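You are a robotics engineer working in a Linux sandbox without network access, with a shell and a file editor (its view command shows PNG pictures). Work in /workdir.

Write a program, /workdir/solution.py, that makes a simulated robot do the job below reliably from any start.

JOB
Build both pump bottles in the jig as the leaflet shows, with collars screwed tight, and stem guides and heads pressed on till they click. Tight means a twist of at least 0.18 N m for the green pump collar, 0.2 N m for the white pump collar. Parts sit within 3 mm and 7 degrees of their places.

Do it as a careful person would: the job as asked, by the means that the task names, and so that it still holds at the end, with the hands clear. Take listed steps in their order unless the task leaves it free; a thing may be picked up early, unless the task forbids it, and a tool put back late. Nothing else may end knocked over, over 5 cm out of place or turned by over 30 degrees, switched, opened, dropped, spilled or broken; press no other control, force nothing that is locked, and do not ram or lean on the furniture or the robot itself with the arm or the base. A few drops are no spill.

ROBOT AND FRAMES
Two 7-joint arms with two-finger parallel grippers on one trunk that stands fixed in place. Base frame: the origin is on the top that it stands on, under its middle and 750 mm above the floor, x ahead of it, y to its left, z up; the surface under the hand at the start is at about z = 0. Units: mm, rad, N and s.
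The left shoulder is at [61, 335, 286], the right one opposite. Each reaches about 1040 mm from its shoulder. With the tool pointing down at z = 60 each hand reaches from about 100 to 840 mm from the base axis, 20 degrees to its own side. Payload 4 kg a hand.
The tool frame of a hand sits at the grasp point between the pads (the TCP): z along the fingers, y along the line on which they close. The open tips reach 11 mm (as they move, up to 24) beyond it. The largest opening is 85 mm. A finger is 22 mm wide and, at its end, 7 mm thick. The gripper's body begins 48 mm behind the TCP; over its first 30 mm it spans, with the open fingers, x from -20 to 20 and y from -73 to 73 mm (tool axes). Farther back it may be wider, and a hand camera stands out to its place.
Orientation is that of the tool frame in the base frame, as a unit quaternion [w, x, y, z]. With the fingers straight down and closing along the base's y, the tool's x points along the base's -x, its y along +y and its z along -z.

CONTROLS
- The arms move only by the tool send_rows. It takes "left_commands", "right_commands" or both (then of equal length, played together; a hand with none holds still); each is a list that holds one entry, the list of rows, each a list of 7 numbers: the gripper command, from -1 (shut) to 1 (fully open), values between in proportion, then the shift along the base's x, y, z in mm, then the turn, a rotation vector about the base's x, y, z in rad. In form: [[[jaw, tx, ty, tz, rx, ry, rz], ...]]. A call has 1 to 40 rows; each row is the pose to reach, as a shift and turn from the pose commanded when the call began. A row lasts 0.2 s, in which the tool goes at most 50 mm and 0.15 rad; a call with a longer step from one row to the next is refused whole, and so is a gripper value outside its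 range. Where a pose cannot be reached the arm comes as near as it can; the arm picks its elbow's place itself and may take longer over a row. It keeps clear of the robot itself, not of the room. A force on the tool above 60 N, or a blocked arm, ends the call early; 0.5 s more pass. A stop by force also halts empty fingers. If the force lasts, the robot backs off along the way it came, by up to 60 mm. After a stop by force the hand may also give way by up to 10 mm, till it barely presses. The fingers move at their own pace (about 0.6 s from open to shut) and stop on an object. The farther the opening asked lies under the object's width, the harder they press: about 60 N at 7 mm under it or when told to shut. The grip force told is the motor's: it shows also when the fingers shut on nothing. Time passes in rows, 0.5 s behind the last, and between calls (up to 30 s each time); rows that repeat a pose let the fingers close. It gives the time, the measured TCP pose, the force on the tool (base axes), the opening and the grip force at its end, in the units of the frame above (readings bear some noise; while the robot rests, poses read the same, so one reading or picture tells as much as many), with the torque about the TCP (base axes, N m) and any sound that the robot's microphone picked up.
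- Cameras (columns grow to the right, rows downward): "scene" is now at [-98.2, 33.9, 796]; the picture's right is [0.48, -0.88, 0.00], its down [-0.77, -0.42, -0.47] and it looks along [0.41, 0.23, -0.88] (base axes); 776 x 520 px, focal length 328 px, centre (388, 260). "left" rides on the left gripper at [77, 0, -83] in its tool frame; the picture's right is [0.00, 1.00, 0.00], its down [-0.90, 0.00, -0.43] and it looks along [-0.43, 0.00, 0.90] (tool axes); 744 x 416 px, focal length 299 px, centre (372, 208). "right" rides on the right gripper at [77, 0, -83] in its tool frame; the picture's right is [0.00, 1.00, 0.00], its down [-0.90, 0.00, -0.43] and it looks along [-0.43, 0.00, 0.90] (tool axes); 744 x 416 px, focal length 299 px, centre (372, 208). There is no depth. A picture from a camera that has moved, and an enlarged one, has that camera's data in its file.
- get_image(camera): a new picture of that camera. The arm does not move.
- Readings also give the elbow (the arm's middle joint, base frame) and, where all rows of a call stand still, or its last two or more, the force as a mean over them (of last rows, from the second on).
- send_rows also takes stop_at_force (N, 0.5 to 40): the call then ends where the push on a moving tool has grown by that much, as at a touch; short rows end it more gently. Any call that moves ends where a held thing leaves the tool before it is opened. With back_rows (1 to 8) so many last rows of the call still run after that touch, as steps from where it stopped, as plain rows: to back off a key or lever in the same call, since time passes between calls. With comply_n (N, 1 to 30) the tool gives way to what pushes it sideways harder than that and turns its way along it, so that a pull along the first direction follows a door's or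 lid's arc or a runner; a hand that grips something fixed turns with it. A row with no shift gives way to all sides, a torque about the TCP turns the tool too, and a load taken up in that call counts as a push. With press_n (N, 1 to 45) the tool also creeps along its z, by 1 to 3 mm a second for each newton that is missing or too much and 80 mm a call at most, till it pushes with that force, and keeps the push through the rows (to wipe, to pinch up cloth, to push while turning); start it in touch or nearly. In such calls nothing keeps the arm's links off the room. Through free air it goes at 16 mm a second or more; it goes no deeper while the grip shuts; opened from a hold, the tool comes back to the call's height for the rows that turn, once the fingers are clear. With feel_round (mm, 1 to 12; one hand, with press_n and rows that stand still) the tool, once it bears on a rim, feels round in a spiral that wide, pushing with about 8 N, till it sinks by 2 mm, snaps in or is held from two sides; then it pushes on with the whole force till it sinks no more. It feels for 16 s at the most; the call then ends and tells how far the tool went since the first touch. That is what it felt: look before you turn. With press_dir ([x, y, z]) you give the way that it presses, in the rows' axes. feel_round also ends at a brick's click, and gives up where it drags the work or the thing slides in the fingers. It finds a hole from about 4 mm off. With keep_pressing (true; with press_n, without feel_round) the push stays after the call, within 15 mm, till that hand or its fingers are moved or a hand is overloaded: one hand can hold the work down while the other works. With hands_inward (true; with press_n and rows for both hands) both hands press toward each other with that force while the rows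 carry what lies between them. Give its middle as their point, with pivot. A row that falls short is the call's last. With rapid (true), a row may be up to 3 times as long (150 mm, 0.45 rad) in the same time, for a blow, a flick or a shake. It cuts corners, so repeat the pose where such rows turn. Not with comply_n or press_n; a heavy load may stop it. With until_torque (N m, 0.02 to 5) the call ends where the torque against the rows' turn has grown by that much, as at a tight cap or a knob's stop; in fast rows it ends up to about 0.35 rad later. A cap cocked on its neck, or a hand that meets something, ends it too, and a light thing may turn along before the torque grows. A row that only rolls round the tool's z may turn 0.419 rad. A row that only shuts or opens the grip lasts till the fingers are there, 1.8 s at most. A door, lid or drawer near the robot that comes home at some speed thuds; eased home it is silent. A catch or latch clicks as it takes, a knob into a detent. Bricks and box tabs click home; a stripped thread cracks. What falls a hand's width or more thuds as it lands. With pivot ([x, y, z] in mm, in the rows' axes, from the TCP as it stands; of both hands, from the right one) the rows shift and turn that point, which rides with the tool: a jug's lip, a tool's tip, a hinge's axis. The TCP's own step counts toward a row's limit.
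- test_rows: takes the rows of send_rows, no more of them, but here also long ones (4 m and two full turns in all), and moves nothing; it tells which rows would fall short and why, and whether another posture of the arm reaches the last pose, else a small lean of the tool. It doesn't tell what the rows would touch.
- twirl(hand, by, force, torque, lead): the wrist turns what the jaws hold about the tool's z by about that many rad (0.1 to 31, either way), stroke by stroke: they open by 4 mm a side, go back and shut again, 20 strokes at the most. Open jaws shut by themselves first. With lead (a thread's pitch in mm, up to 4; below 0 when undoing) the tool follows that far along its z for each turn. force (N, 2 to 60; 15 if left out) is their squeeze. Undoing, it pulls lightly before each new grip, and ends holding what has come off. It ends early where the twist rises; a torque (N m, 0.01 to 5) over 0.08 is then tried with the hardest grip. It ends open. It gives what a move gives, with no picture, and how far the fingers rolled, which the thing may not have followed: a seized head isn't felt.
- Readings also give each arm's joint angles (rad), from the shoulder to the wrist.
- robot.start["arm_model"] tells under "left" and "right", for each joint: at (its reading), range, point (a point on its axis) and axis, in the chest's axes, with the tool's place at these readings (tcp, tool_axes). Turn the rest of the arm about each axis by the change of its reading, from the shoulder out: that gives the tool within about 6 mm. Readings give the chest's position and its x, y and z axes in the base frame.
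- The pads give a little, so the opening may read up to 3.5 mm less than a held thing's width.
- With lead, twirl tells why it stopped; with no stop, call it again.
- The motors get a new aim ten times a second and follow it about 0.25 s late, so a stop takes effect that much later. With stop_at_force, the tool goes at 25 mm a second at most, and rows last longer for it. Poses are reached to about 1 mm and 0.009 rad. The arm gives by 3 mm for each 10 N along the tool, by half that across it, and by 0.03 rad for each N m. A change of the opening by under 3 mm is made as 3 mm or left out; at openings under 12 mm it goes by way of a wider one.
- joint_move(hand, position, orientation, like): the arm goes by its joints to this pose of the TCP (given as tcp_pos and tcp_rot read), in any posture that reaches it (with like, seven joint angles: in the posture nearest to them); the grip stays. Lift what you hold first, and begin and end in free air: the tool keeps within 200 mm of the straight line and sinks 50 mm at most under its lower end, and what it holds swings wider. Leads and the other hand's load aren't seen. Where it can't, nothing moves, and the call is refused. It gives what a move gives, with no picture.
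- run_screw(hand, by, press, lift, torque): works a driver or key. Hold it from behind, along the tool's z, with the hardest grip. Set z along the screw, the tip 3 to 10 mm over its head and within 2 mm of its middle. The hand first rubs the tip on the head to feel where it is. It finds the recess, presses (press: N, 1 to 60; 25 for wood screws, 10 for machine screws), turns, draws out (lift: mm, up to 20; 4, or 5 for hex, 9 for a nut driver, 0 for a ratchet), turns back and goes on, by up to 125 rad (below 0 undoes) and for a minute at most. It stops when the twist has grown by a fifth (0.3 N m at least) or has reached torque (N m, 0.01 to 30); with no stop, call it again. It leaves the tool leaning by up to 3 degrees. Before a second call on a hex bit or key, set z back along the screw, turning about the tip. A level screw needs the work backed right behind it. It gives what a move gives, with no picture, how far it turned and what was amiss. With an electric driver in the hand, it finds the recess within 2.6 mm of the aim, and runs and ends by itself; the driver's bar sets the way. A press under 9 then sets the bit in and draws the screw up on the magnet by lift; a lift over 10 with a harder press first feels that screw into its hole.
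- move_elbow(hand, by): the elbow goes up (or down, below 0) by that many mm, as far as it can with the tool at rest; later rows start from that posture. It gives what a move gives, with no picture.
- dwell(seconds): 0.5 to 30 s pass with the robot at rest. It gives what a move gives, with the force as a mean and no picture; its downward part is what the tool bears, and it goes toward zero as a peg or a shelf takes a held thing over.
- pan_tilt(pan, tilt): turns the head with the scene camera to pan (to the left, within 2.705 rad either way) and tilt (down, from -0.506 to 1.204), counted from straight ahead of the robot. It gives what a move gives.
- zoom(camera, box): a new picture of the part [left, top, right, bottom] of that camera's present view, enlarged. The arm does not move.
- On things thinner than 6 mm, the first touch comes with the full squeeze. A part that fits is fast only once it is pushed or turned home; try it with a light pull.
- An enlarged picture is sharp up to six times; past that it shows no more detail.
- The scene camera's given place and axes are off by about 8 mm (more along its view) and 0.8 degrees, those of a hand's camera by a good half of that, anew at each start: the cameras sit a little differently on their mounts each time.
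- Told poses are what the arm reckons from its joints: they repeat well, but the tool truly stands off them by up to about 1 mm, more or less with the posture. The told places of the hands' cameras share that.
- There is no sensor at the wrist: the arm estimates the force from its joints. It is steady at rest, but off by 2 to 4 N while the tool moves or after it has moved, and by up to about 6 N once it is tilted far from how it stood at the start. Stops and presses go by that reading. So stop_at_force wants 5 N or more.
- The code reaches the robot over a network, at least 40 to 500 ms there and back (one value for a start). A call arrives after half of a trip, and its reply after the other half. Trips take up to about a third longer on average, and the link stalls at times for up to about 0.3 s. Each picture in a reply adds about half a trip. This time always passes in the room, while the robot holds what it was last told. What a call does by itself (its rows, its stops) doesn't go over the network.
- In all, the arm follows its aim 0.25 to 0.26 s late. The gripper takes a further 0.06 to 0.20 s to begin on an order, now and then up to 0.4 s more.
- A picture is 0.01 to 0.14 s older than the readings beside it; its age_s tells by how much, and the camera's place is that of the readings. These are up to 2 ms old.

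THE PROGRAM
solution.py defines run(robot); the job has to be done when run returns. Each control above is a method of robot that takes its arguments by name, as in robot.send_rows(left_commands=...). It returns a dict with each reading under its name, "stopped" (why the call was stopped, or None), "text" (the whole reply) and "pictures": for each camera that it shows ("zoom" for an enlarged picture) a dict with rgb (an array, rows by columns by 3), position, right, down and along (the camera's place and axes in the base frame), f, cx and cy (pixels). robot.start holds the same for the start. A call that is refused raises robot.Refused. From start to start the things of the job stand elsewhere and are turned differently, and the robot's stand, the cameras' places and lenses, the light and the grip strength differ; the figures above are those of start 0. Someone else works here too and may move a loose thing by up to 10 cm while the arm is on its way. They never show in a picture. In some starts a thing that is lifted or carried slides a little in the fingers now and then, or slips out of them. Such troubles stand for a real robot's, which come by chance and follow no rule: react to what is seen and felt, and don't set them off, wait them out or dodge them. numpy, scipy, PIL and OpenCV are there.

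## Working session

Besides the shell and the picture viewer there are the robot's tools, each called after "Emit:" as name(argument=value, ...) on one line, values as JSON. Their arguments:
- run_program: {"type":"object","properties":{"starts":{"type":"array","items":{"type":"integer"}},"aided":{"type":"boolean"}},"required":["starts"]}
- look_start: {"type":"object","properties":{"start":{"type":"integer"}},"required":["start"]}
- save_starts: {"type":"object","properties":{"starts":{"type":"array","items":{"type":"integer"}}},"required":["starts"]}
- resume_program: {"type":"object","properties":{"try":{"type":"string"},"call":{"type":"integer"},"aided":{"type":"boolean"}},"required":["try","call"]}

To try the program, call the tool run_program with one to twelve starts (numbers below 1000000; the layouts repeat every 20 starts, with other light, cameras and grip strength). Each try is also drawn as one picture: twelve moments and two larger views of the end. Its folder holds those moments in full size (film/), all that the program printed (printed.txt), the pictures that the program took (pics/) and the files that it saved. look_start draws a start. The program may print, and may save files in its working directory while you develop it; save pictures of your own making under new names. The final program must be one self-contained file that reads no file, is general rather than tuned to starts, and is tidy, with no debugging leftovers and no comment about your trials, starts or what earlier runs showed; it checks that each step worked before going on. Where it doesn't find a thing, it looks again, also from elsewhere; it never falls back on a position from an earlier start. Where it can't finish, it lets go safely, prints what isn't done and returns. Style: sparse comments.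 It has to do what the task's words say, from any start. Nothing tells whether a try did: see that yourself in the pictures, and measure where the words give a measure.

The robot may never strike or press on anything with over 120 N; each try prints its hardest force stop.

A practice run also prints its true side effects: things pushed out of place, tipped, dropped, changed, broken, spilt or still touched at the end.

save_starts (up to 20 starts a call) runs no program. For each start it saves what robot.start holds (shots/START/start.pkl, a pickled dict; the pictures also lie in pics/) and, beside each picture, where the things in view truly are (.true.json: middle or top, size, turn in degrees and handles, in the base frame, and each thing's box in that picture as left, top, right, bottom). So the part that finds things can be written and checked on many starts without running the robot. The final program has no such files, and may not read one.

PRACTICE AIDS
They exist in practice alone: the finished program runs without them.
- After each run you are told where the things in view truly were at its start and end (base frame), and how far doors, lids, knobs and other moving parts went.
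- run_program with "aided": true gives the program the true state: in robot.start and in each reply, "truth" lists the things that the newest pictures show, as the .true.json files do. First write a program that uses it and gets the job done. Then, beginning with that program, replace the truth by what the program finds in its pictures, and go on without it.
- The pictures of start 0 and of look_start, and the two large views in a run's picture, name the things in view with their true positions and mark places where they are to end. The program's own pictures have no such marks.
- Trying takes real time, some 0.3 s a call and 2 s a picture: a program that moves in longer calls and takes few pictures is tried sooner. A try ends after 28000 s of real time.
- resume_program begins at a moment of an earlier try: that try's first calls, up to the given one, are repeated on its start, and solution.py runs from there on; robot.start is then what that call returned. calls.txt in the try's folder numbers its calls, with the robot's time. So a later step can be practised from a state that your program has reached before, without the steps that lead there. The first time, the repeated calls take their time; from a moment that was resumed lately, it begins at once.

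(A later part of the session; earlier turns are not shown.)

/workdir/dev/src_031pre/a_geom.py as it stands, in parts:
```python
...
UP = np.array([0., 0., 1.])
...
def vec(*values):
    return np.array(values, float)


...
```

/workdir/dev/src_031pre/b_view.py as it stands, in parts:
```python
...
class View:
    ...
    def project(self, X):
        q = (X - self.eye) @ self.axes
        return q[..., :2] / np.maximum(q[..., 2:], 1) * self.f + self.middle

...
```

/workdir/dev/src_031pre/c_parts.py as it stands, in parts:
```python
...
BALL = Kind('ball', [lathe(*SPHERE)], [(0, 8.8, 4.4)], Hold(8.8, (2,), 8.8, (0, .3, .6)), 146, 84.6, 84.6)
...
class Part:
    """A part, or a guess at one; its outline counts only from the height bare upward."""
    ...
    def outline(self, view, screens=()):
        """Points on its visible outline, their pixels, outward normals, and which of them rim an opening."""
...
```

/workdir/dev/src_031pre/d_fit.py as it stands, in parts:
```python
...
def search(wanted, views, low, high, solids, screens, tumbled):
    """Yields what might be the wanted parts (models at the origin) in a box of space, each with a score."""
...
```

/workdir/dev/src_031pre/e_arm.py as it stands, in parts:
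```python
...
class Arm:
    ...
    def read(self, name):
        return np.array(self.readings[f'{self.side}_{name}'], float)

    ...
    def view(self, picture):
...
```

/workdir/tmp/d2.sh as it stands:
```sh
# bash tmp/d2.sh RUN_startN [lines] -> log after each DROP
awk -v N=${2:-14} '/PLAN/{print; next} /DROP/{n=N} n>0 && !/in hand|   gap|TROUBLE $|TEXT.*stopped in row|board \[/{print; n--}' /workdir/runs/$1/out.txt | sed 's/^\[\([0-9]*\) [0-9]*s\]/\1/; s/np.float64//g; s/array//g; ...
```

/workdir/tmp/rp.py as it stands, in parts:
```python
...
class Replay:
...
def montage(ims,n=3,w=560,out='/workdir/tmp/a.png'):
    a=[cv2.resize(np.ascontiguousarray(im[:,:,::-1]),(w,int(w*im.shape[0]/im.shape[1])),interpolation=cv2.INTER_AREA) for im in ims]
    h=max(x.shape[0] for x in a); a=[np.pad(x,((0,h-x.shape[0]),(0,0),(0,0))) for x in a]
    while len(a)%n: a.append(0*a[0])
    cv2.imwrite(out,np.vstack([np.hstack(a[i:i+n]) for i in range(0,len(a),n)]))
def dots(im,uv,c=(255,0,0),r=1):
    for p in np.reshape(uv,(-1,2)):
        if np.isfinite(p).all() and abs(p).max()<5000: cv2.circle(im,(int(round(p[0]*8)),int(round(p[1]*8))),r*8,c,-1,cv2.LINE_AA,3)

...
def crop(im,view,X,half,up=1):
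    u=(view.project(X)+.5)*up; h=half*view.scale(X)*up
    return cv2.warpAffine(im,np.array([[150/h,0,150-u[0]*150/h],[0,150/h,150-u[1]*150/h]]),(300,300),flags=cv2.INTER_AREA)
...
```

```bash
cd /workdir && for f in runs/0{24,25,26,27,28,29,30,31}_*/out.txt; do awk -v F=${f:5:12} '/take /{t=$0; sub(/cost.*/,"",t)} /DROP/{t=t" DROPPED"} /left the tool/{print F, t, "->", substr($0,1,75)} /in hand True/{print F, t, "->", substr($0,1,130)}' $f; done | sed 's/  */ /g' | cut -c1-190
```

```text
024_start106 [218 422s] take spring right slant 1.32 26.6 [438.3 -35.94 9.37] [ 0.05 1. -0. ] [-0.84 0.55 4.22 -0. 0. -0.03] 0.71 -> [222 429s] TEXT send_rows ['stopped in row 3 (right hand)
024_start9/o [64 179s] take brown bottle left slant 0.00 37.0 [278.25 469.26 0.55] [0. 0. 1.] [-1.28 -0.91 -5.3 -0.01 0. -0. ] 0.85 -> [71 194s] in hand True [-1.5 -3. 0. ] 0.93 [-1.55 0.38 
024_start9/o [628 1441s] take green guide left slant 0.20 36.6 [292.68 130.42 4.32] [ 0.12 -0.65 0.75] [ 0.28 0.45 -3.79 0.25 -0.04 -0.07] 0.78 -> [635 1459s] in hand True [2. 3. 0.] 0.53 [ 
025_start200 [182 405s] take ball right -> [189 417s] in hand True [ 0. -3.5 -0. ] 0.88 [-0.14 0.02 -3.76 -0. -0. -0. ]
025_start200 [222 495s] take spring right -> [229 508s] in hand True [-1.5 -1. -0.15] 0.91 [-1.47 -0.38 -0.9 0. -0.15 0. ]
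025_start205 [226 607s] take spring left -> [233 621s] in hand True [ 0. 2. -0.21] 0.93 [ 0.08 -0.05 1.95 0. -0.21 0. ]
025_start208 [206 461s] take spring left -> [214 475s] in hand True [1.5 4.5 0. ] 0.5 [ 1.11 -0.34 4.47 -0. -0. 0.01]
025_start209 [617 1121s] take white guide left -> [624 1133s] in hand True [ 0. -3.5 0. ] 0.76 [ 0.48 0.08 -4.2 0. 0. 0. ]
025_start210 [180 454s] take spring left -> [187 469s] in hand True [ 0.5 1.5 -0.15] 0.97 [ 0.34 0.12 1.48 0. -0.17 0. ]
025_start211 [77 208s] take blue bottle left -> [84 221s] in hand True [-1. -4. 0.] 0.86 [-0.41 0.02 -5.83 -0. -0.01 -0. ]
025_start211 [198 441s] take spring right -> [205 455s] in hand True [ 0.5 2.5 -0.18] 0.94 [ 0.42 -0.11 2.47 -0. -0.18 -0. ]
025_start213 [204 461s] take spring right -> [211 473s] in hand True [-0.5 0. -0.27] 0.94 [-0.51 0.14 -0.24 -0. -0.27 -0. ]
025_start213 [369 778s] take spring left -> [377 797s] in hand True [-2. 4. 0.] 0.69 [-2.59 -0.04 5.06 -0. -0.01 0.01]
025_start215 [127 279s] take ball left -> [133 291s] TEXT joint_move ['heard: thud, thud', 'stopped (left hand): t
025_start215 [127 279s] take ball left -> the left arm was stopped on its way (stopped (left hand): the held thing le
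028_start210 [261 671s] take piston right -> [268 689s] in hand True [-2.5 4.5 -0.06] 0.9 [-2.7 0.15 5.22 0. -0.06 0. ]
028_start213 [671 1396s] take white guide left -> [676 1406s] TEXT send_rows ['stopped in row 4 (left hand): the held thin
028_start214 [515 1039s] take white guide right -> [520 1048s] TEXT send_rows ['heard: thud', 'stopped in row 6 (right hand
029_start216 [121 378s] take green head right -> [128 397s] in hand True [-2.5 3.5 -0.3] 0.67 [-2.6 -0.2 2.96 -0. -0.31 0. ]
029_start217 [171 689s] take green collar left -> [179 702s] in hand True [ 3. -3. -0.21] 0.76 [ 4.22 -0.14 -4.53 -0. -0.2 -0. ]
029_start219 [507 1637s] take brown bottle left -> [513 1649s] in hand True [ 3. -4.5 0. ] 0.95 [ 3.07 -0. -4.93 0. -0. 0. ]
029_start235 [379 1086s] take chamber left -> [384 1095s] TEXT send_rows ['stopped in row 4 (left hand): the held thin
029_start235 [500 1367s] take ball left -> [507 1381s] TEXT send_rows ['heard: thud', 'stopped in row 3 (left hand)
029_start235 [500 1367s] take ball left -> the left hand did not get through (stopped in row 3 (left hand): the held t
030_start305 [126 312s] take ball left -> [131 321s] TEXT send_rows ['heard: thud', 'stopped in row 5 (left hand):
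030_start316 [59 167s] take blue bottle left -> [66 180s] in hand True [-3. 4.5 0. ] 0.88 [-2.59 0.29 3.37 -0. -0.01 -0. ]
031_start243 [615 1422s] take green head right -> [622 1443s] TEXT joint_move ['heard: thud', 'stopped (right hand): the h
031_start243 [615 1422s] take green head right -> the right arm was stopped on its way (stopped (right hand): the held thing 
031_start244 [105 354s] take blue bottle left -> [113 375s] in hand True [-3. 5. -0.06] 0.73 [-3.2 -0.19 5.57 0.01 -0.06 0.01]
031_start244 [105 354s] take blue bottle left -> [123 401s] in hand True [ 2. 3.5 -0.06] 0.63 [ 1.92 -0.3 3.36 0. -0.06 -0. ]
031_start244 [105 354s] take blue bottle left -> [189 532s] in hand True [3. 3. 0.15] 0.8 [4.37 0.01 1.55 0. 0.15 0. ]
031_start251 [675 1474s] take green head right -> [682 1497s] in hand True [ 2. -2. -0.12] 0.84 [ 2.15 0.17 -1.92 -0. -0.11 0. ]
031_start251 [675 1474s] take green head right -> [694 1522s] in hand True [-2. 0. 0.09] 0.86 [-2.43 0.27 0.26 -0. 0.07 -0.01]
031_start252 [43 157s] take blue bottle right -> [50 169s] in hand True [-1.5 3.5 0. ] 0.9 [-1.36 -0.29 3.18 0. -0. 0. ]
031_start252 [65 196s] take brown bottle left -> [69 203s] TEXT send_rows ['stopped in row 6 (left hand): the held thing 
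031_start252 [221 531s] take spring left -> [225 538s] TEXT send_rows ['stopped in row 6 (left hand): the held thing
031_start252 [323 758s] take spring right -> [330 772s] TEXT joint_move ['heard: thud', 'stopped (right hand): the he
031_start252 [323 758s] take spring right -> the right arm was stopped on its way (stopped (right hand): the held thing 
031_start255 [155 414s] take ball left -> [161 427s] TEXT joint_move ['heard: thud', 'stopped (left hand): the hel
031_start255 [155 414s] take ball left -> the left arm was stopped on its way (stopped (left hand): the held thing le
031_start257 [149 400s] take chamber left -> [156 417s] in hand True [ 0. -1. 0.15] 0.84 [-0. -0.27 -0.35 -0. 0.14 -0. ]
031_start259 [202 469s] take ball left -> [206 476s] TEXT send_rows ['stopped in row 6 (left hand): the held thing
```

```bash
cd /workdir && for s in 241 245 252 ; do echo == $s; bash tmp/d2.sh 031_start$s 26 170; done; tail -30 runs/031_start245/out.txt | cut -c1-170
```

```text
== 241
47 PLAN [(1, 'chamber', 0), (5, 'collar', 1), (7, 'head', 0)]
88 DROP chamber [332.03 331.82 158.41] [0. -0. 1.]
89 TEXT send_rows ['heard: thud, thud']
the chamber is not between the fingers
100 check chamber [0.74 -0.06 -4.21 -0.04 0.02 0.] 0.57
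116 found chamber [379.13 346.73 7.14] [-1. 0.06 0.04] 0.68
121 take chamber left cost 1.2 slant 0.00 32.6 [438.25 466.79 15.02] [0.07 -0.45 -0.01 0. -0. -0.] 0.84
128 sight [-0.2 0. 0.] 0.81 [277.34 296.88] [87]
131 felt [0. 0.] [1.05 -0.19] 16.6 [1.4 0.7 4.5]
137 check chamber [0.86 -0.88 -1.04 0.01 -0.01 0.] 0.87
the chamber cannot be gripped
155 found chamber [391.65 346.27 7.36] [-1. 0.06 0.04] 0.6
the chamber cannot be gripped
173 found chamber [379.02 347.15 7.24] [-1. 0.05 0.04] 0.6
the chamber cannot be gripped
191 found chamber [370.76 347.7 7.38] [-1. 0.05 0.04] 0.57
the chamber cannot be gripped
209 found chamber [390.27 346.68 7.38] [-1. 0.05 0.04] 0.47
the chamber cannot be gripped
227 found chamber [377.87 356.25 28.89] [-0.99 -0.03 -0.15] 0.49
the chamber cannot be gripped
Stopped: the chamber cannot be found.
Not done on the blue bottle: ball, spring, piston, collar, guide, head, tightening the collar.
Not done on the brown bottle: chamber, ball, spring, piston, collar, guide, head, tightening the collar.
298 cpu 241
== 245
58 PLAN [(0, 'bottle', 1), (1, 'chamber', 0), (4, 'piston', 1), (6, 'guide', 0), (7, 'head', 0)]
84 DROP brown bottle [206.29 396.4 159.04] [0.01 0. 1.]
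85 TEXT send_rows ['heard: thud']
the brown bottle is not between the fingers
97 check brown bottle [-2.5 2.16 3.2 0. 0. 0.] 0.31
Stopped: the brown bottle cannot be found.
Not done on the blue bottle: chamber, ball, spring, piston, collar, guide, head, tightening the collar.
Not done on the brown bottle: bottle, chamber, ball, spring, piston, collar, guide, head, tightening the collar.
the left arm cannot get out of the way
the left arm cannot get out of the way
the left arm cannot get out of the way
174 cpu 179
== 252
48 PLAN [(3, 'spring', 0), (5, 'collar', 1), (6, 'guide', 1), (7, 'head', 1)]
192 DROP spring [249.5 63.58 143.2] [-0. -0. 1.]
193 TEXT send_rows ['heard: thud']
the spring is not between the fingers
198 bore spring 0.21
215 found spring [249.91 63.42 5.5] [-0. 0. 1.] 0.53
221 take spring left cost 3.7 slant 0.25 26.6 [249.64 62.38 5.5] [-0.27 -1.04 0. -0. 0. -0.] 0.66
the spring is not between the fingers
238 found spring [254.54 57.8 12.81] [0.31 -0.95 -0.] 0.75
243 take spring right cost 4.2 slant 1.32 26.6 [263.5 28.01 12.8] [-0.83 -1.97 0. 0. -0. 0.04] 0.74
254 sight [-0.6 0.5 0.] 0.37 [176.68 297.22] [44, 51]
the chamber is not where it was
259 jig [[-0.61 -0.44 0.]
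 [-0.54 -0.44 0.]] 0.17355682773212777
265 sight [-0.4 0.6 0.] 0.37 [176.88 297.32] [43, 51]
the chamber is not where it was
270 jig [[-0.4 -0.26 0.]
 [-0.37 -0.26 0.]] 0.14718513370574016
276 set down spring [390.1 -96.16 7.6] [390.38 -97.01 6.8] [-0.87 0.5 0.]
283 take spring right cost 3.4 slant 1.32 26.6 [390.14 -96.84 6.8] [0.04 -0.67 -0. 0. 0. -0.] 0.71
294 sight [-0.6 0.6 0.] 0.37 [176.68 297.32] [44, 51]
the chamber is not where it was
299 jig [[-0.4 -0.28 0.]
 [-0.4 -0.28 0.]] 0.16308502725663487
305 sight [-0.5 0.6 0.] 0.37 [176.78 297.32] [44, 51]
the chamber is not where it was
310 jig [[-0.06 -0.39 0.]
[42 158s] refused it found no way there; nothing moved
[43 158s] refused it found no way there; nothing moved
[45 161s] refused it found no way there; nothing moved
the left arm finds no free way
[45 161s] TROUBLE 
[53 184s] take blue bottle right cost 2.9 slant 0.80 37.0 [179.14 313.03   5.64] [-0.6   3.77 -2.39  0.02 -0.    0.  ] 0.66
[56 190s]    gap 24.4 45.9 [-38.97  -0.41  56.9 ]
[58 193s] PLAN [(0, 'bottle', 1), (1, 'chamber', 0), (4, 'piston', 1), (6, 'guide', 0), (7, 'head', 0)]
[60 195s]    in hand False [-1.  2.  0.] 0.95 [-0.23  0.1   0.6  -0.   -0.   -0.  ]
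[62 196s]    in hand False [-0.5  1.   0. ] 0.94 [-0.3   0.12  0.43 -0.   -0.   -0.  ]
[63 198s]    sight [-0.2  0.   0. ] 1.0 [227.54 196.53] [0, 89]
[66 207s]    felt [0. 0.] [-0.23  0.25] 8.2 [ 0.2 -0.7  7.1]
[73 213s]    check blue bottle [ 0.66 -0.02 -2.12  0.01  0.01  0.  ] 0.88
[78 221s] take brown bottle right cost 1.3 slant 0.50 37.0 [206.55 396.82   6.13] [ 2.05  3.65 -0.01  0.    0.   -0.  ] 0.72
[81 227s]    gap 24.4 45.9 [-24.17  -0.15  66.67]
[84 231s] DROP brown bottle [206.29 396.4  159.04] [0.01 0.   1.  ]
[85 232s]    TEXT send_rows ['heard: thud']
the brown bottle is not between the fingers
[86 235s] TROUBLE 
[97 251s]    check brown bottle [-2.5   2.16  3.2   0.    0.    0.  ] 0.31
Stopped: the brown bottle cannot be found.
Not done on the blue bottle: chamber, ball, spring, piston, collar, guide, head, tightening the collar.
Not done on the brown bottle: bottle, chamber, ball, spring, piston, collar, guide, head, tightening the collar.
the left arm cannot get out of the way
[168 510s] TROUBLE 
the left arm cannot get out of the way
[171 518s] TROUBLE 
the left arm cannot get out of the way
[174 524s] TROUBLE 
[174 524s] cpu 179
```

```bash
cd /workdir && for s in 243 247 251; do echo == $s; bash tmp/d2.sh 031_start$s 15 150 | grep -v "press\|TEXT\|not between"; done
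```

```text
== 243
48 PLAN [(3, 'spring', 0), (6, 'guide', 1), (7, 'head', 0)]
169 DROP spring [260.62 111.22 112.] [0. 0. 1.]
177 bore spring 0.22
196 found spring [260.11 112.14 5.5] [0. 0. 1.] 0.57
201 take spring right cost 0.8 slant 0.25 26.6 [260.1 111.03 5.5] [-0.02 -1.11 0. -0. 0. 0.] 0.72
208 sight [-0.6 0.2 0.] 0.87 [227.99 346.61] [102]
211 felt [0. 0.] [-0.27 -0.26] 129.6 [-1. -0.4 0.1]
215 bore spring 0.71
221 take spring left cost 5.9 slant 1.08 26.6 [235.57 202.52 6.8] [-0.25 0.51 -0. -0. -0. 0.] 0.62
229 sight [0.2 0.6 0.] 0.92 [228.35 253.87] [79]
232 felt [0. 0.] [0.03 -0.06] 136.7 [3.2 0.5 -0.7]
237 bore spring 0.52
243 take piston right cost 1.4 slant 0.25 21.0 [359.81 100.78 6.01] [-0.17 0.01 -0. -0. 0. -0.] 0.93
250 sight [-0.3 0.3 0.] 0.87 [227.69 346.91] [102]
520 DROP white guide [280.19 119.56 205.58] [-0. 0.55 0.83]
532 found white guide [272.29 94.85 18.02] [-0. -0. -1.] 0.74
537 take white guide right cost 6.5 slant 3.14 36.6 [272.71 95.31 18.02] [0.42 0.46 0. -0. -0. 0.] 0.88
537 rims [0.93 0.84] [0.98 0.65]
542 hand over white guide right 3.9 [349.97 -40. 370.] [0. 1. 0.] [-0.05 -0.98 -0.19] [-3.64 0.98 28.8]
550 forces [-3.5 0.5 0.2] [4.5 0.4 -0.5] 23.7
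555 sight [-0.5 -0.2 0.] 0.81 [227.55 253.57] [130]
558 felt [0. 0.] [0.32 -0.72] 134.8 [0.8 -1.3 2.4]
577 DROP green head [236.49 27.13 185.7] [0. -0. 1.]
599 found green head [207.61 80.45 6.79] [0.85 0.36 0.39] 0.56
the green head cannot be gripped
610 found green head [220.22 85.59 28.] [-0. 0. -1.] 0.69
615 take green head right cost 5.3 slant 3.14 23.8 [220.19 85.5 27.99] [-0.03 -0.09 -0.01 0. 0. -0.] 0.96
620 hand over green head right 2.0 [349.97 -40. 370.] [-0. 1. -0.] [-0. -1. -0.] [0. 0. 38.47]
the right arm was stopped on its way (stopped (right hand): the held thing left the tool; the commanded pose is now the measured one)
633 found green head [148.22 -31.23 22.] [-0. -0. -1.] 0.95
638 take green head right cost 6.0 slant 2.89 23.8 [148.88 -31.44 22.] [0.65 -0.2 -0. 0. 0. 0.01] 0.96
643 hand over green head right 1.8 [349.97 -40. 370.] [-0.11 0.97 -0.22] [-0. -1. -0.] [0. 0. 38.47]
651 forces [-4. 1.7 0.5] [3.4 0.3 -1.1] 10.3
657 sight [-0.5 1. 0.] 0.79 [227.19 347.91] [103]
== 247
47 PLAN [(0, 'bottle', 0), (4, 'piston', 0), (7, 'head', 1)]
48 DROP blue bottle [198.96 400.88 159.07] [0. 0. 1.]
60 check blue bottle [-0.98 -1.11 1.04 -0. -0. 0.] 0.43
68 found blue bottle [198.54 400.96 6.02] [-0. -0. 1.] 0.61
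73 take blue bottle left cost 1.7 slant 0.50 37.0 [198.86 400.91 6.01] [0.35 0.01 -0. -0. 0. -0.] 0.71
83 sight [0. 0. 0.] 1.0 [228.59 296.97] [39, 38]
86 felt [0. 0.] [0.15 0.03] 7.8 [0.3 -0.6 4.5]
92 check blue bottle [0.37 -0.46 -0.02 -0. 0.01 0.] 0.85
97 take brown bottle left cost 1.0 slant 0.00 37.0 [245.03 494.76 6.08] [-0.11 -0.49 -0.01 -0. 0. 0.] 0.8
104 sight [-0.3 0. 0.] 1.0 [228.21 202.97] [125]
107 felt [0. 0.] [0. -0.46] 8.0 [-1.8 -0.2 -0.6]
112 check brown bottle [-0.46 -0.61 -3.09 0. 0. 0.] 0.87
118 take chamber right cost 2.7 slant 0.50 32.6 [367.71 407.99 15.] [0.31 -0.47 -0.01 0. -0. 0.] 0.84
125 sight [0.8 0.5 0.] 0.79 [229.39 297.47] [83]
247 DROP piston [276.57 118.02 101.61] [-0. -0. 1.]
260 check piston [-1.79 -1.3 0.94 -0.02 0.01 0.] 0.51
279 found piston [274.24 143.65 9.71] [-0.99 0.03 -0.12] 0.93
284 take piston right cost 0.3 slant 0.00 21.0 [303.59 28.23 6.01] [0.33 0.63 -0. -0. 0. -0.] 0.93
291 sight [0.2 0.5 0.] 0.86 [228.51 297.47] [77]
294 felt [0. 0.] [0.15 0.01] 113.4 [-1.1 -1.9 3.9]
299 check piston [0.08 0.35 -0.68 0. 0. 0.] 0.81
299 shove piston 4.832462050305991 left [[-1. -0. 0.]
 [-0. 0.39 -0.92]]
316 found piston [192.27 150.55 9.71] [-0.97 -0.22 -0.12] 0.92
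322 take piston right cost 5.1 slant 1.32 21.0 [192.02 150.76 9.71] [-0.25 0.22 -0. 0. 0. -0.] 0.96
332 sight [0.3 -1.2 0.] 0.74 [228.67 201.43] [0, 33]
335 felt [0. 0.] [-0.4 0.09] 124.3 [-4.2 -3.2 -1.8]
643 DROP white head [242.61 103.94 89.1] [-0. 0. 1.]
656 found white head [237.45 106.2 15.28] [-0.96 -0.22 0.16] 0.8
661 take white head right cost 9.8 slant 1.82 17.8 [236.64 106.62 15.28] [-0.77 0.25 0. 0. 0. 0.02] 0.79
666 hand over white head right 1.2 [349.97 -33.01 347.41] [-0.25 0.73 -0.63] [-0.2 -0.81 -0.55] [-3.77 0. 35.78]
673 forces [-4.6 -4.7 -1.8] [-1.3 1.2 2.] 10.1
678 sight [0.2 1.2 0.] 0.66 [228.57 204.43] [110]
681 felt [0. 0.] [0.31 -0.83] 165.8 [-1. 0.4 4.2]
691 spout [0.57 0.54 -1.31 -0.01 -0.01 -0.] 0.83
== 251
82 PLAN [(2, 'ball', 1), (6, 'guide', 1), (7, 'head', 0)]
184 DROP ball [254.04 100.45 160.9] [-0. -0. 1.]
190 bore ball 0.37
199 ball [251.46 30.16 13.1] 0.07457305431365967
199 ball [253.06 87.7 13.1] 0.025557708740234372
199 strays [(([254.56, 98.06, 6.]), np.float32(0.88)), (([408.8, 155.8, -0.]), np.float32(0.67)), (([246.36, 195.06, 32.]), np.float32(0.56)), (([279.
199 found ball [254.56 98.06 6.] [0. 0. 1.] 0.88
204 take ball right cost 3.8 slant 0.00 21.8 [255.51 99.12 6.] [0.95 1.06 0. 0. -0. 0.] 1.0
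211 sight [0.2 -1.2 0.] 0.89 [278.05 202.05] [76]
214 felt [0. 0.] [-0.09 0.41] 143.4 [0.9 0.7 1.7]
218 bore ball 1.04
223 take spring right cost 0.3 slant 0.00 26.6 [285.5 -12.24 -0.5] [0.27 0.5 -0. -0. -0. -0.] 0.74
230 sight [1.2 -0.9 0.] 0.87 [279.03 295.83] [79]
233 felt [0. 0.] [0.16 0.57] 128.4 [0.5 -0.4 2.]
570 DROP white guide [321.64 -14.64 205.69] [0.49 0.28 0.82]
611 found white guide [129.35 -103.62 12.01] [0. 0. -1.] 0.85
617 take white guide left cost 7.4 slant 3.14 36.6 [130.59 -103.75 12.] [1.24 -0.13 -0. 0. -0. -0.] 0.95
617 rims [0.88 0.91] [1. 0.79]
622 hand over white guide left 3.8 [349.97 40. 370.] [-0. -1. 0.] [-0. 1. 0.] [0. 0. 29.99]
629 forces [-1.7 2.2 3.1] [-0.9 0.5 2.3] 23.6
635 sight [-1.3 -0.6 0.] 0.82 [277.65 202.45] [140]
638 felt [0. 0.] [0.35 0.81] 135.2 [0. -1.1 4.2]
649 take green head right cost 0.5 slant 0.00 37.0 [451.87 25.07 12.01] [0.21 0.39 -0. -0. -0. -0.] 0.99
655 DROP green head [404.15 99.76 185.51] [-0. -0. 1.]
669 found green head [411.38 104.55 15.65] [0.7 0.71 0.08] 0.85
675 take green head right cost 7.8 slant 1.82 23.8 [411.59 105.46 15.46] [-0.22 1.26 0.25 0. -0.06 0.05] 0.89
680 hand over green head right 1.1 [349.97 -33.01 347.41] [-0.38 0.71 -0.6] [-0. -0.83 -0.56] [0. 0. 34.97]
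687 forces [-0.4 -1.1 3.7] [-1. 3.2 2.6] 10.0
691 refused it found no way there; nothing moved
694 sight [-0.9 0.3 0.] 0.76 [277.93 296.43] [98]
697 felt [0. 0.] [0.44 -0.13] 164.4 [2.2 -0.2 2.6]
702 felt [-0.47 0.32] [-0.86 0.57] 164.6 [2.7 0.3 1.6]
```

```bash
cd /workdir && for s in 257; do echo == $s; bash tmp/d2.sh 031_start$s 22 150 | grep -v "press\|TEXT\|not between"; done; echo == 259;  bash tmp/d2.sh 031_start259 400 130 | grep -v "press\|thud\|felt\|ball \[\|strays\|stroke\|twist\|sight\|wobb"
```

```text
== 257
63 PLAN [(1, 'chamber', 0), (2, 'ball', 0), (4, 'piston', 0), (6, 'guide', 0), (7, 'head', 0)]
104 DROP chamber [385.35 383.09 158.79] [-0. 0. 1.]
116 check chamber [0.34 0.38 -4.73 -0.03 -0. 0.] 0.55
124 found chamber [417.62 363.01 13.26] [-0.93 0.36 0.04] 0.91
129 take chamber left cost 1.2 slant 0.00 32.6 [429.19 482.73 15.01] [-0.57 -1.56 -0. 0. -0. -0.] 0.84
136 sight [-0.7 -0.1 0.] 0.83 [277.17 297.84] [85]
139 felt [0. 0.] [0.61 -0.43] 16.2 [1.4 0.7 3.5]
144 check chamber [0.23 -0.4 -0.17 0.01 -0. 0.] 0.87
149 take chamber left cost 8.9 slant 1.82 32.6 [418.24 361. 13.27] [0.75 -1.66 -0. -0. -0. -0.01] 0.72
154 hand over chamber left 0.5 [349.97 33.01 347.41] [-0.25 -0.73 -0.63] [-0. 0.83 -0.56] [0. 0. 141.66]
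161 forces [-1.8 -1.9 -2.5] [1.7 -1.5 2.8] 19.7
166 sight [-0.4 0.8 0.] 0.87 [277.53 204.84] [80]
169 felt [0. 0.] [-0.02 0.01] 59.1 [1.1 -2.2 1.1]
170 wobbled [0.26 -0.44 54.36] [1.2 -1. 4.7]
174 felt [0.51 -0.51] [0.98 0.28] 53.2 [-0.7 -0.6 0.9]
175 wobbled [0.6 0.07 52.66] [0.1 -3.1 5.7]
178 felt [-0.9 0.23] [-0.54 0.] 53.4 [-0.5 -1.1 3.2]
179 wobbled [-0.21 -0.25 52.76] [0.1 -2.6 4.8]
182 felt [0.3 -0.89] [0.43 -0.25] 52.6 [-0.7 -1.5 1.2]
183 wobbled [0.1 0.24 52.37] [-0.5 -2.3 6.3]
186 felt [-0.69 0.76] [-0.58 0.23] 52.8 [-1. -2.3 2.9]
528 DROP ball [252.71 25.38 89.4] [-0. -0. 1.]
535 bore ball 0.36
543 ball [252.1 27.84 13.1] 0.0
543 ball [252.1 87.84 13.1] 0.0
543 strays [(([396.59, 177.25, -0.]), 0.9), (([454.4, 196.5, -0.]), 0.9), (([307.41, 212.96, 32.]), np.float32(0.71)), (([289.7 , 328.49, 32.]), np.fl
543 found ball [396.59 177.25 -0.] [0. 0. 1.] 0.9
548 take ball left cost 2.2 slant 0.00 21.8 [395.25 179.68 0.] [-1.35 2.43 0. -0. 0. 0.] 1.0
555 sight [-1.3 0.4 0.] 0.63 [276.29 298.3] [80]
558 felt [0. 0.] [-0.14 -0.22] 142.7 [1.6 -2.4 -0.3]
562 bore ball 0.38
the ball has not stayed in its place
566 bore ball 0.37
575 ball [252.1 27.84 13.1] 0.0
575 ball [252.1 87.84 13.1] 0.0
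575 strays [(([248.03, 313.64, 32.]), np.float32(0.62)), (([259.84, 232.25, 32.]), np.float32(0.59)), (([482.66, 419.35, -0.]), np.float32(0.52)), (([
575 found ball [248.03 313.64 32.] [0. 0. 1.] 0.62
581 take ball right cost 3.9 slant 0.00 21.8 [253.3 85.58 13.1] [-0.03 -0.37 -0. -0. -0. -0.] 1.0
588 sight [-0.4 0.7 0.] 0.84 [275.89 299.] [82]
591 felt [0. 0.] [0.11 0.31] 142.7 [1.5 -0.6 -0.1]
595 bore ball 1.06
== 259
47 PLAN [(1, 'chamber', 1), (2, 'ball', 0), (3, 'spring', 1), (4, 'piston', 1), (7, 'head', 0)]
109 DROP chamber [389.6 477.86 160.81] [-0. -0. 1.]
the chamber is not between the fingers
123 check chamber [-0.05 -0.4 -3.54 0.03 0.02 0.] 0.63
141 found chamber [389.33 477.68 15.01] [0. -0. 1.] 0.74
146 take chamber left cost 1.1 slant 0.00 32.6 [389.51 477.7 15.01] [0.16 0.02 -0. -0. -0. -0.] 0.85
162 check chamber [0.34 -0.41 -1.7 -0.01 -0. 0.] 0.9
167 take ball left cost 3.2 slant 0.00 21.8 [252.3 25.4 13.1] [0.4 0.01 0. 0. -0. 0.] 1.0
the ball is not between the fingers
179 bore ball 0.34
192 take ball left cost 2.2 slant 0.00 21.8 [467.97 207.49 -0.] [-0.99 -3.33 -0. 0. -0. 0.] 0.94
the fingers met something on their way to the ball
202 take ball left cost 2.4 slant 0.00 21.8 [468.43 206.42 -0.] [0.47 -1.06 -0. -0. 0. 0.] 0.94
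the ball is not between the fingers
218 gone piston [336.73 127.9 0.01]
218 found piston [444. 191.26 9.71] [0.8 0.58 -0.12] 0.98
224 take ball right cost 3.9 slant 0.00 21.8 [251.96 85.26 13.1] [0.26 -0.26 0. 0. 0. 0.] 1.0
238 bore ball 1.03
243 take ball right cost 4.8 slant 0.30 21.8 [548.28 88.12 0.] [-0.32 1.03 0. 0. 0. 0.] 0.91
257 bore ball 1.01
262 take spring right cost 0.2 slant 0.00 26.6 [324.96 -13.97 -0.49] [0.41 0.03 0. 0. -0. -0.] 0.8
276 bore spring 0.63
281 take spring right cost 0.3 slant 0.00 26.6 [278.78 68.77 5.51] [-0.17 0.22 0. -0. 0. -0.] 0.55
287 DROP spring [277.91 149.34 159.91] [-0. 0. 1.]
the spring is not between the fingers
293 bore spring 0.18
303 found spring [271.44 154.19 6.8] [-0.96 -0.28 -0.] 0.83
303 shove spring 1.0475855335408903 left [[-1. -0. 0.]
 [-0. 0.39 -0.92]]
318 found spring [197.2 153.88 6.81] [1. 0.01 -0.] 0.87
324 take spring right cost 4.1 slant 1.32 26.6 [227.81 154.2 6.8] [1.11 -0.28 -0. 0. 0. 0.02] 0.78
330 refused it found no way there; nothing moved
344 bore spring 0.74
349 take piston right cost 0.2 slant 0.00 21.0 [321.7 58.35 6.01] [0.15 -0.03 -0. -0. 0. -0.] 0.94
365 check piston [-0.49 -1.01 -2.86 0. -0.01 0.] 0.83
371 take piston left cost 5.4 slant 1.32 21.0 [443.86 191.02 9.72] [-0.16 -0.21 0. 0. 0. 0.] 0.99
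377 DROP piston [396.01 188.19 195.81] [0.8 0.58 -0.12]
the piston is not between the fingers
392 check piston [-2.61 -0.89 -0.05 -0.02 0. 0.] 0.61
424 take green collar left cost 0.5 slant 0.00 42.1 [371.92 25.21 6.03] [0.29 -0.34 0.01 0. -0. 0.] 0.97
424 rims [0.99 0.9] [0.56 0.64]
441 check green collar [1.24 0.81 -0.11 -0.04 0.02 0.] 0.92
441 screw plan 3.6 left [-0.14 0.78 0.61] [0.39 0.47 0.66 2.37 -0.78 1.39 -0.07] [0.11 -0.17 0.98] [1.15 0.86 0. 0.89 0.18 1.29 -1
445 hold 55.6 25.8 [1.1 -4. 0.7]
540 take white collar left cost 0.4 slant 0.00 42.1 [372.01 84.83 6.03] [0.41 -0.59 0.01 0. 0. -0.] 0.94
540 rims [1. 0.88] [0.63 0.54]
555 check white collar [1.09 0.51 1.64 0. -0. 0.] 0.9
555 screw plan 2.6 left [-0.51 -0.61 0.61] [-1.4 0.46 0. 2.22 0.69 1.25 0.36] [0.04 0.19 0.98] [0.97 0.96 0.71 0.81 -0.55 1.71 0.0
559 hold 55.6 37.3 [-0.7 -0.7 1.7]
635 take green guide left cost 1.2 slant 0.00 36.6 [412.04 85.28 6.] [0.34 -0.42 -0.01 0. -0. 0.] 0.99
635 rims [0.98 0.98] [0.54 0.59]
647 TEXT send_rows ['heard: snap']
655 take white guide left cost 1.1 slant 0.00 36.6 [448.04 -22.84 -0.] [0.43 -0.18 -0.01 0. -0. -0.] 1.0
655 rims [1. 0.99] [0.42 0.6]
668 TEXT send_rows ['heard: snap']
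677 take green head left cost 0.6 slant 0.00 37.0 [451.91 25.01 12.01] [0.28 -0.22 -0.01 -0. -0. 0.01] 0.99
683 DROP green head [396.85 112.01 185.71] [-0. -0. 1.]
the green head is not between the fingers
695 found green head [376.18 106.77 15.28] [-0.56 -0.81 0.16] 0.87
701 take green head right cost 6.5 slant 1.57 23.8 [375.76 108.08 15.27] [-0.3 1.23 -0. -0. 0. 0.01] 0.86
706 hand over green head right 1.4 [349.97 -33.01 347.41] [-0.25 0.55 -0.8] [-0. -0.83 -0.56] [0. 0. 38.47]
713 forces [0.4 -2.4 -0.2] [1.7 -2.6 0.1] 9.9
724 TEXT send_rows ['heard: snap']
731 spout [-0.28 -0.4 -0.81 -0. -0. 0.01] 0.83
736 take white head left cost 0.5 slant 0.00 37.0 [451.8 85.29 12.02] [0.08 0.04 -0. 0. -0. 0.] 0.94
the white head is not between the fingers
773 found white head [237.34 256.36 54.] [-0. 0. -1.] 0.48
the right hand did not get through (stopped in row 6 (right hand): the force on the tool passed its limit at 63 N (the readings ar
786 take white head right cost 9.9 slant 2.89 23.8 [236.69 257.26 54.] [-0.66 0.89 -0. 0. 0. 0.01] 0.32
the white head is not where it was
852 found white head [513.69 270.83 28.] [0. -0. -1.] 0.51
857 take white head left cost 6.7 slant 3.14 23.8 [515.58 269.46 28.] [1.88 -1.37 -0. 0. 0. 0.01] 0.22
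the white head is not where it was
921 found white head [523.61 260.47 3.48] [-0.59 0.65 0.48] 0.66
the white head cannot be gripped
992 found white head [235.11 180.24 54.] [0. 0. -1.] 0.52
998 take white head right cost 8.2 slant 2.89 23.8 [233.84 178.1 54.] [-1.27 -2.14 -0. 0. -0. -0.] 0.33
the white head is not where it was
Stopped: the white head cannot be found.
Not done on the blue bottle: nothing.
Not done on the brown bottle: head.
1072 cpu 1058
```

```bash
cd /workdir && python3 - <<'E'
import glob,re,numpy as np
rows=[]
for f in sorted(glob.glob('runs/0*/out.txt')):
    if int(f[5:8])<25: continue
    L=open(f).read().split('\n')
    for i,l in enumerate(L):
        m=re.search(r'take ball (\w+)',l)
        if not m: continue
        seg=[]
        for x in L[i+1:i+14]:
            if 'take ' in x or 'bore' in x or 'DROP' in x: break
            seg.append(x)
        s='\n'.join(seg)
        g=re.search(r'gap ([\d.]+) ([\d.]+) \[(.*?)\]',s); h=re.findall(r'in hand (\w+) \[.*?\] ([\d.]+) \[(.*?)\]',s)
        if not g or float(g[1])<5: continue
        rows.append((f[5:17],m[1],float(g[1]),float(g[2]),np.array(g[3].split(),float),[np.array(x[2].split(),float)[:3] for x in h],'left the tool' in s))
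for side in ('left','right'):
    R=[r for r in rows if r[1]==side]
    H=np.array([r[5][0] for r in R if r[5]]); G=np.array([r[2] for r in R]); Z=np.array([r[4][2] for r in R])
    print(side,len(R),'gap',np.percentile(G,[0,10,50,90,100]),'z',np.percentile(Z,[0,10,50,90,100]).round(2),'dz',np.percentile(H[:,2],[0,10,50,90,100]).round(2),'dx',np.percentile(H[:,0],[0,10,50,90,100]).round(2))
for r in rows:
    if r[6] or int(r[0][-3:])%20 in (15,5): print(r[0],r[1],r[2],r[3],r[4],r[5],'LOST'*r[6])
E
```

```text
left 42 gap [5.4 8.7 8.8 8.9 9. ] z [21.24 21.64 21.99 22.25 22.45] dz [-0.34 -0.18 -0.09  0.06  0.18] dx [-0.48 -0.25 -0.11  0.08  0.26]
right 67 gap [ 8.6   8.7   8.8   8.94 13.7 ] z [21.45 21.55 21.85 22.19 22.54] dz [-3.76 -0.3  -0.17  0.04  0.12] dx [-0.56 -0.39 -0.23  0.05  0.18]
025_start205 left 8.7 48.9 [-0.31 -0.11 22.25] [array([-0.02,  0.01, -0.01])] 
025_start205 left 8.7 48.0 [ 0.07 -0.15 22.35] [array([-0.3 , -0.05, -0.2 ])] 
025_start215 left 8.7 51.0 [ 2.000e-02 -5.700e-01  2.205e+01] [] LOST
025_start215 right 8.7 50.1 [-0.27  0.1  21.94] [array([-0.19, -0.07, -0.16])] 
029_start235 left 8.8 40.7 [-0.33  0.11 22.05] [] LOST
030_start305 left 9.0 42.2 [-0.3   0.28 22.05] [] LOST
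030_start305 right 9.0 41.6 [ 0.31  0.15 21.94] [array([-0.28, -0.01, -0.21])] 
030_start315 left 8.8 48.0 [-0.12 -0.13 21.64] [array([-0.14, -0.09, -0.1 ])] 
030_start315 right 8.8 47.9 [ 0.15 -0.1  22.05] [array([-0.2 , -0.05, -0.16])] 
031_start255 left 8.8 33.2 [-0.07 -0.03 22.05] [] LOST
031_start255 right 8.8 32.8 [-0.05 -0.12 21.75] [array([-0.19, -0.05, -0.12])] 
031_start255 right 13.7 33.2 [-6.91  0.03 21.46] [] 
031_start255 right 12.7 33.0 [ 7.1   0.   21.83] [] 
031_start259 left 8.0 40.7 [-0.74 -0.51 21.24] [] LOST
```

```bash
cd /workdir && cat > tmp/b6.py <<'E'
from tmp.rp import *
ims=[]
for run in ('030_start315','030_start317','030_start313','031_start243','031_start247','030_start305'):
    r=Replay(run); L=open(r.dir+'/out.txt').read().split('\n')
    for i,l in enumerate(L):
        if 'take ball' in l:
            x=next((y for y in L[i+1:i+6] if 'in hand' in y),None)
            if x is None: continue
            k=int(re.match(r'\[(\d+)',x)[1])-1; v=r.view(k); p,R=v.hand
            X=p+R@vec(0,0,21.9); im=cv2.resize(v.rgb,None,fx=2,fy=2,interpolation=cv2.INTER_CUBIC)
            b=Part(BALL,'steel',X-4.4*UP); v.screens=[]
            dots(im,(b.outline(v)[1]+.5)*2-.5)
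            dots(im,(v.project(p+np.array([(x,y,24.3) for x in np.linspace(-6,6,13) for y in (-4.4,4.4)])@R.T)+.5)*2-.5,(0,255,0))
            c=crop(im,v,X,13,2); cv2.putText(c,run[-3:]+v.side,(3,15),0,.5,(255,255,0)); ims.append(c)
montage(ims,4,300)
E
python3 -m tmp.b6
```

```text
(no output)
```

View /workdir/tmp/a.png

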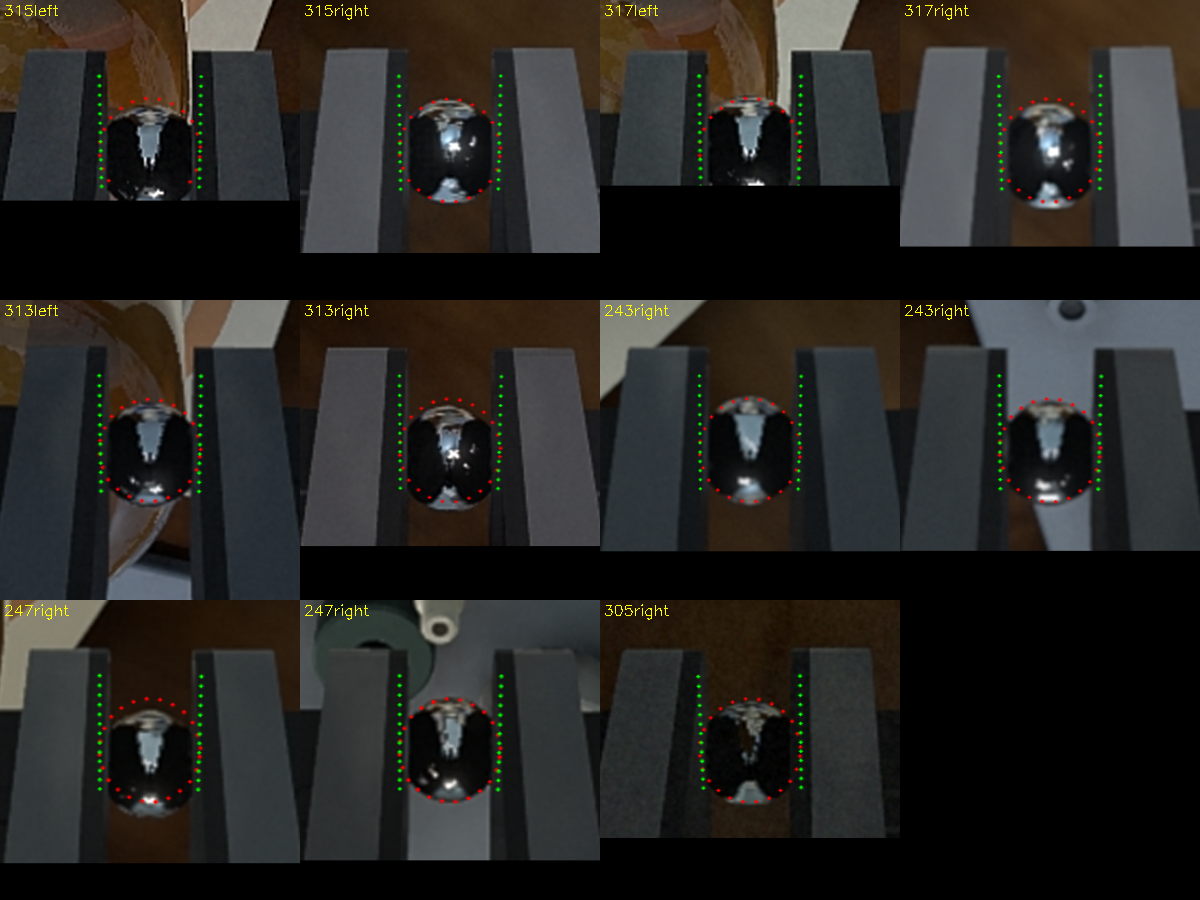

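```bash
cd /workdir && cat > tmp/tr.py <<'E'
from tmp.rp import *
# python3 -m tmp.tr name RUN... : true places over time
name=sys.argv[1]
for run in sys.argv[2:]:
    r=Replay(run); seen={}
    for i,l in enumerate(r.all):
        if not isinstance(l[2],str):
            for t in l[2].get('truth') or []:
                if name in t['name']: seen.setdefault((t['name'],tuple(np.round(vec(*t['centre'])/4)),),[t['centre'],t.get('tilt'),t.get('yaw')]).append(i)
    print(run)
    for k,v in seen.items():
        if v[0][2]<135 or len(v)>8: print('  ',k[0],np.round(v[0],1),v[1] and round(v[1]),v[2] and round(v[2]),'calls',v[3],'-',v[-1],'n',len(v)-3)
E
python3 -m tmp.tr ball 031_start{240,244,249,255,257,259}; python3 -m tmp.tr "brown bottle" 031_start245;  python3 -m tmp.tr "white spout" 031_start259; python3 -m tmp.tr chamber 031_start{241,257}
```

```text
031_start240
   valve ball [146.  90.  17.] 0 3 calls 13 - 131 n 24
   valve ball [149.  30.  17.] 0 3 calls 13 - 161 n 21
   valve ball [146.  91.  18.] 1 3 calls 132 - 132 n 1
   valve ball [147.  91.  42.] 1 3 calls 133 - 133 n 1
   valve ball [146.  91. 114.] 1 3 calls 135 - 135 n 1
   valve ball [275. 145.   5.] 123 104 calls 136 - 136 n 1
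   valve ball [403. 178.   5.] 134 176 calls 137 - 264 n 55
   valve ball [150.  32.  43.] 0 2 calls 162 - 162 n 1
   valve ball [178. 298.  89.] 25 20 calls 169 - 249 n 10
031_start244
   valve ball [252.  85.  17.] 0 0.0 calls 0 - 317 n 318
   valve ball [252.  25.  17.] 0 0.0 calls 0 - 297 n 298
   valve ball [252.  24.  42.] 1 0.0 calls 298 - 298 n 1
   valve ball [278. 297.  89.] 1 15 calls 305 - 399 n 95
   valve ball [253.  85.  43.] 4 1 calls 318 - 318 n 1
   valve ball [521.  37.   5.] 71 80 calls 321 - 321 n 1
   valve ball [520.  23.   5.] 86 -97 calls 322 - 399 n 78
031_start249
   valve ball [252.  85.  17.] 0 0.0 calls 0 - 170 n 171
   valve ball [252.  25.  17.] 0 0.0 calls 0 - 144 n 145
   valve ball [253.  25.  43.] 16 0.0 calls 145 - 145 n 1
   valve ball [ 25. 255.   5.] 160 91 calls 148 - 148 n 1
   valve ball [-308.  591. -745.] 28 3 calls 149 - 296 n 148
   valve ball [252.  85.  43.] 9 1 calls 171 - 171 n 1
   valve ball [279. 297.  89.] 10 -47 calls 178 - 296 n 119
031_start255
   valve ball [252.  85.  17.] 0 0.0 calls 0 - 181 n 182
   valve ball [252.  25.  17.] 0 0.0 calls 0 - 157 n 158
   valve ball [252.  25.  42.] 0 0.0 calls 158 - 158 n 1
   valve ball [323. 213.  37.] 94 -5 calls 160 - 290 n 131
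   valve ball [252.  85.  43.] 0 0.0 calls 182 - 182 n 1
   valve ball [278. 297.  89.] 30 -28 calls 189 - 290 n 102
031_start257
   valve ball [252.  85.  17.] 0 0.0 calls 0 - 583 n 584
   valve ball [252.  25.  17.] 0 0.0 calls 0 - 524 n 525
   valve ball [252.  25.  43.] 0 0.0 calls 525 - 525 n 1
   valve ball [252.  25.  94.] 0 0.0 calls 527 - 527 n 1
   valve ball [290. -21.   5.] 124 145 calls 528 - 528 n 1
   valve ball [285. -25.   5.] 144 153 calls 529 - 622 n 94
   valve ball [252.  84.  42.] 0 0.0 calls 584 - 584 n 1
   valve ball [276. 298.  89.] 1 29 calls 591 - 805 n 215
   valve ball [284. -25.  30.] 144 153 calls 623 - 623 n 1
   valve ball [276. 205.  16.] 145 -147 calls 630 - 805 n 176
031_start259
   valve ball [252.  85.  17.] 0 0.0 calls 0 - 226 n 227
   valve ball [252.  25.  17.] 0 0.0 calls 0 - 169 n 170
   valve ball [253.  25.  43.] 0 0.0 calls 170 - 170 n 1
   valve ball [417. 103.  11.] 93 -112 calls 173 - 173 n 1
   valve ball [548.  87.   5.] 171 -163 calls 174 - 245 n 72
   valve ball [252.  85.  42.] 0 0.0 calls 227 - 227 n 1
   valve ball [278. 297.  89.] 13 45 calls 234 - 1071 n 830
   valve ball [548.  87.  30.] 171 -163 calls 246 - 246 n 1
   valve ball [278. 203.  89.] 88 0.0 calls 253 - 1071 n 607
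   valve ball [280. 206.  92.] 94 65 calls 339 - 339 n 1
   valve ball [277. 203.  89.] 60 -126 calls 340 - 548 n 209
   valve ball [277. 206.  89.] 59 -129 calls 754 - 754 n 1
   valve ball [278. 299.  89.] 22 38 calls 777 - 777 n 1
   valve ball [277. 298.  89.] 22 38 calls 778 - 783 n 6
031_start245
   empty brown bottle [207. 398.  67.] 0 91 calls 0 - 80 n 76
   empty brown bottle [207. 397.  92.] 0 91 calls 81 - 81 n 1
   empty brown bottle [147. 463.  29.] 90 58 calls 84 - 84 n 1
   empty brown bottle [154. 475.  29.] 90 -122 calls 85 - 173 n 89
031_start259
   white spout head [452.  97.  23.] 0 -90 calls 0 - 738 n 738
   white spout head [452.  97.  48.] 0 -90 calls 739 - 739 n 1
   white spout head [277. 216. 157.] 2 -75 calls 746 - 753 n 8
   white spout head [241. 245.  43.] 178 105 calls 755 - 1071 n 317
031_start241
   pump chamber [438. 467.  78.] 0 -3 calls 0 - 123 n 124
   pump chamber [435. 397.  78.] 0 -3 calls 0 - 84 n 85
   pump chamber [436. 397. 103.] 0 -3 calls 85 - 85 n 1
   pump chamber [317. 350.  10.] 86 -92 calls 88 - 297 n 210
   pump chamber [438. 467. 103.] 0 -2 calls 124 - 124 n 1
   pump chamber [278. 297. 132.] 0 -33 calls 129 - 129 n 1
   pump chamber [279. 297.  79.] 0 -33 calls 130 - 297 n 168
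031_start257
   pump chamber [430. 483.  78.] 0 -5 calls 0 - 101 n 102
   pump chamber [424. 413.  78.] 0 -5 calls 0 - 100 n 101
   pump chamber [424. 413. 104.] 0 -5 calls 101 - 101 n 1
   pump chamber [430. 482.  78.] 0 -5 calls 102 - 131 n 30
   pump chamber [359. 384.  15.] 87 -99 calls 104 - 151 n 48
   pump chamber [430. 482. 103.] 0 -4 calls 132 - 132 n 1
   pump chamber [278. 297. 133.] 0 -35 calls 137 - 137 n 1
   pump chamber [278. 297.  79.] 0 -34 calls 138 - 290 n 153
   pump chamber [359. 384.  40.] 87 -99 calls 152 - 152 n 1
   pump chamber [344.  36. 319.] 55 66 calls 154 - 160 n 7
   pump chamber [289. 189. 130.] 25 98 calls 168 - 168 n 1
   pump chamber [292. 186. 127.] 30 94 calls 169 - 187 n 7
   pump chamber [294. 185. 126.] 32 93 calls 170 - 193 n 14
   pump chamber [295. 184. 107.] 33 92 calls 190 - 190 n 1
   pump chamber [298. 182.  99.] 35 91 calls 191 - 395 n 18
   pump chamber [299. 184. 100.] 36 90 calls 195 - 399 n 4
   pump chamber [298. 183. 102.] 36 90 calls 196 - 400 n 140
   pump chamber [328. 151. 234.] 35 90 calls 198 - 404 n 9
   pump chamber [299. 183. 103.] 38 87 calls 218 - 378 n 26
   pump chamber [298. 187. 103.] 38 86 calls 235 - 235 n 1
   pump chamber [277. 297.  80.] 0 -35 calls 291 - 805 n 515
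   pump chamber [438. 279.  89.] 14 44 calls 409 - 409 n 1
   pump chamber [438. 279.  61.] 15 44 calls 410 - 410 n 1
   pump chamber [435. 310.   9.] 84 3 calls 411 - 430 n 20
   pump chamber [434. 311.  35.] 84 3 calls 431 - 431 n 1
   pump chamber [349. -34. 321.] 52 9 calls 433 - 442 n 10
   pump chamber [295. 204. 109.] 20 -76 calls 447 - 447 n 1
   pump chamber [301. 204. 105.] 27 -77 calls 448 - 461 n 3
   pump chamber [305. 202. 103.] 28 -77 calls 449 - 455 n 3
   pump chamber [304. 203. 116.] 28 -77 calls 450 - 451 n 2
   pump chamber [306. 202.  97.] 30 -77 calls 453 - 453 n 1
   pump chamber [307. 202.  97.] 30 -77 calls 454 - 454 n 1
   pump chamber [299. 205. 107.] 29 -77 calls 456 - 460 n 3
   pump chamber [302. 205. 105.] 30 -77 calls 458 - 462 n 2
   pump chamber [306. 205. 100.] 32 -77 calls 463 - 506 n 20
   pump chamber [305. 204. 110.] 32 -77 calls 464 - 464 n 1
   pump chamber [305. 204. 109.] 32 -77 calls 465 - 465 n 1
   pump chamber [307. 204.  97.] 32 -77 calls 466 - 507 n 9
   pump chamber [305. 204.  98.] 32 -77 calls 469 - 492 n 9
   pump chamber [310. 202.  93.] 36 -77 calls 508 - 508 n 1
   pump chamber [309. 202. 102.] 36 -77 calls 509 - 509 n 1
   pump chamber [308. 203. 102.] 36 -77 calls 510 - 510 n 1
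   pump chamber [311. 203.  93.] 36 -77 calls 511 - 511 n 1
   pump chamber [380. 235.   9.] 85 -165 calls 512 - 549 n 38
   pump chamber [395. 239.   9.] 86 178 calls 550 - 550 n 1
   pump chamber [395. 239.  35.] 86 178 calls 551 - 551 n 1
   pump chamber [264. 345.  60.] 152 -138 calls 558 - 805 n 248
```

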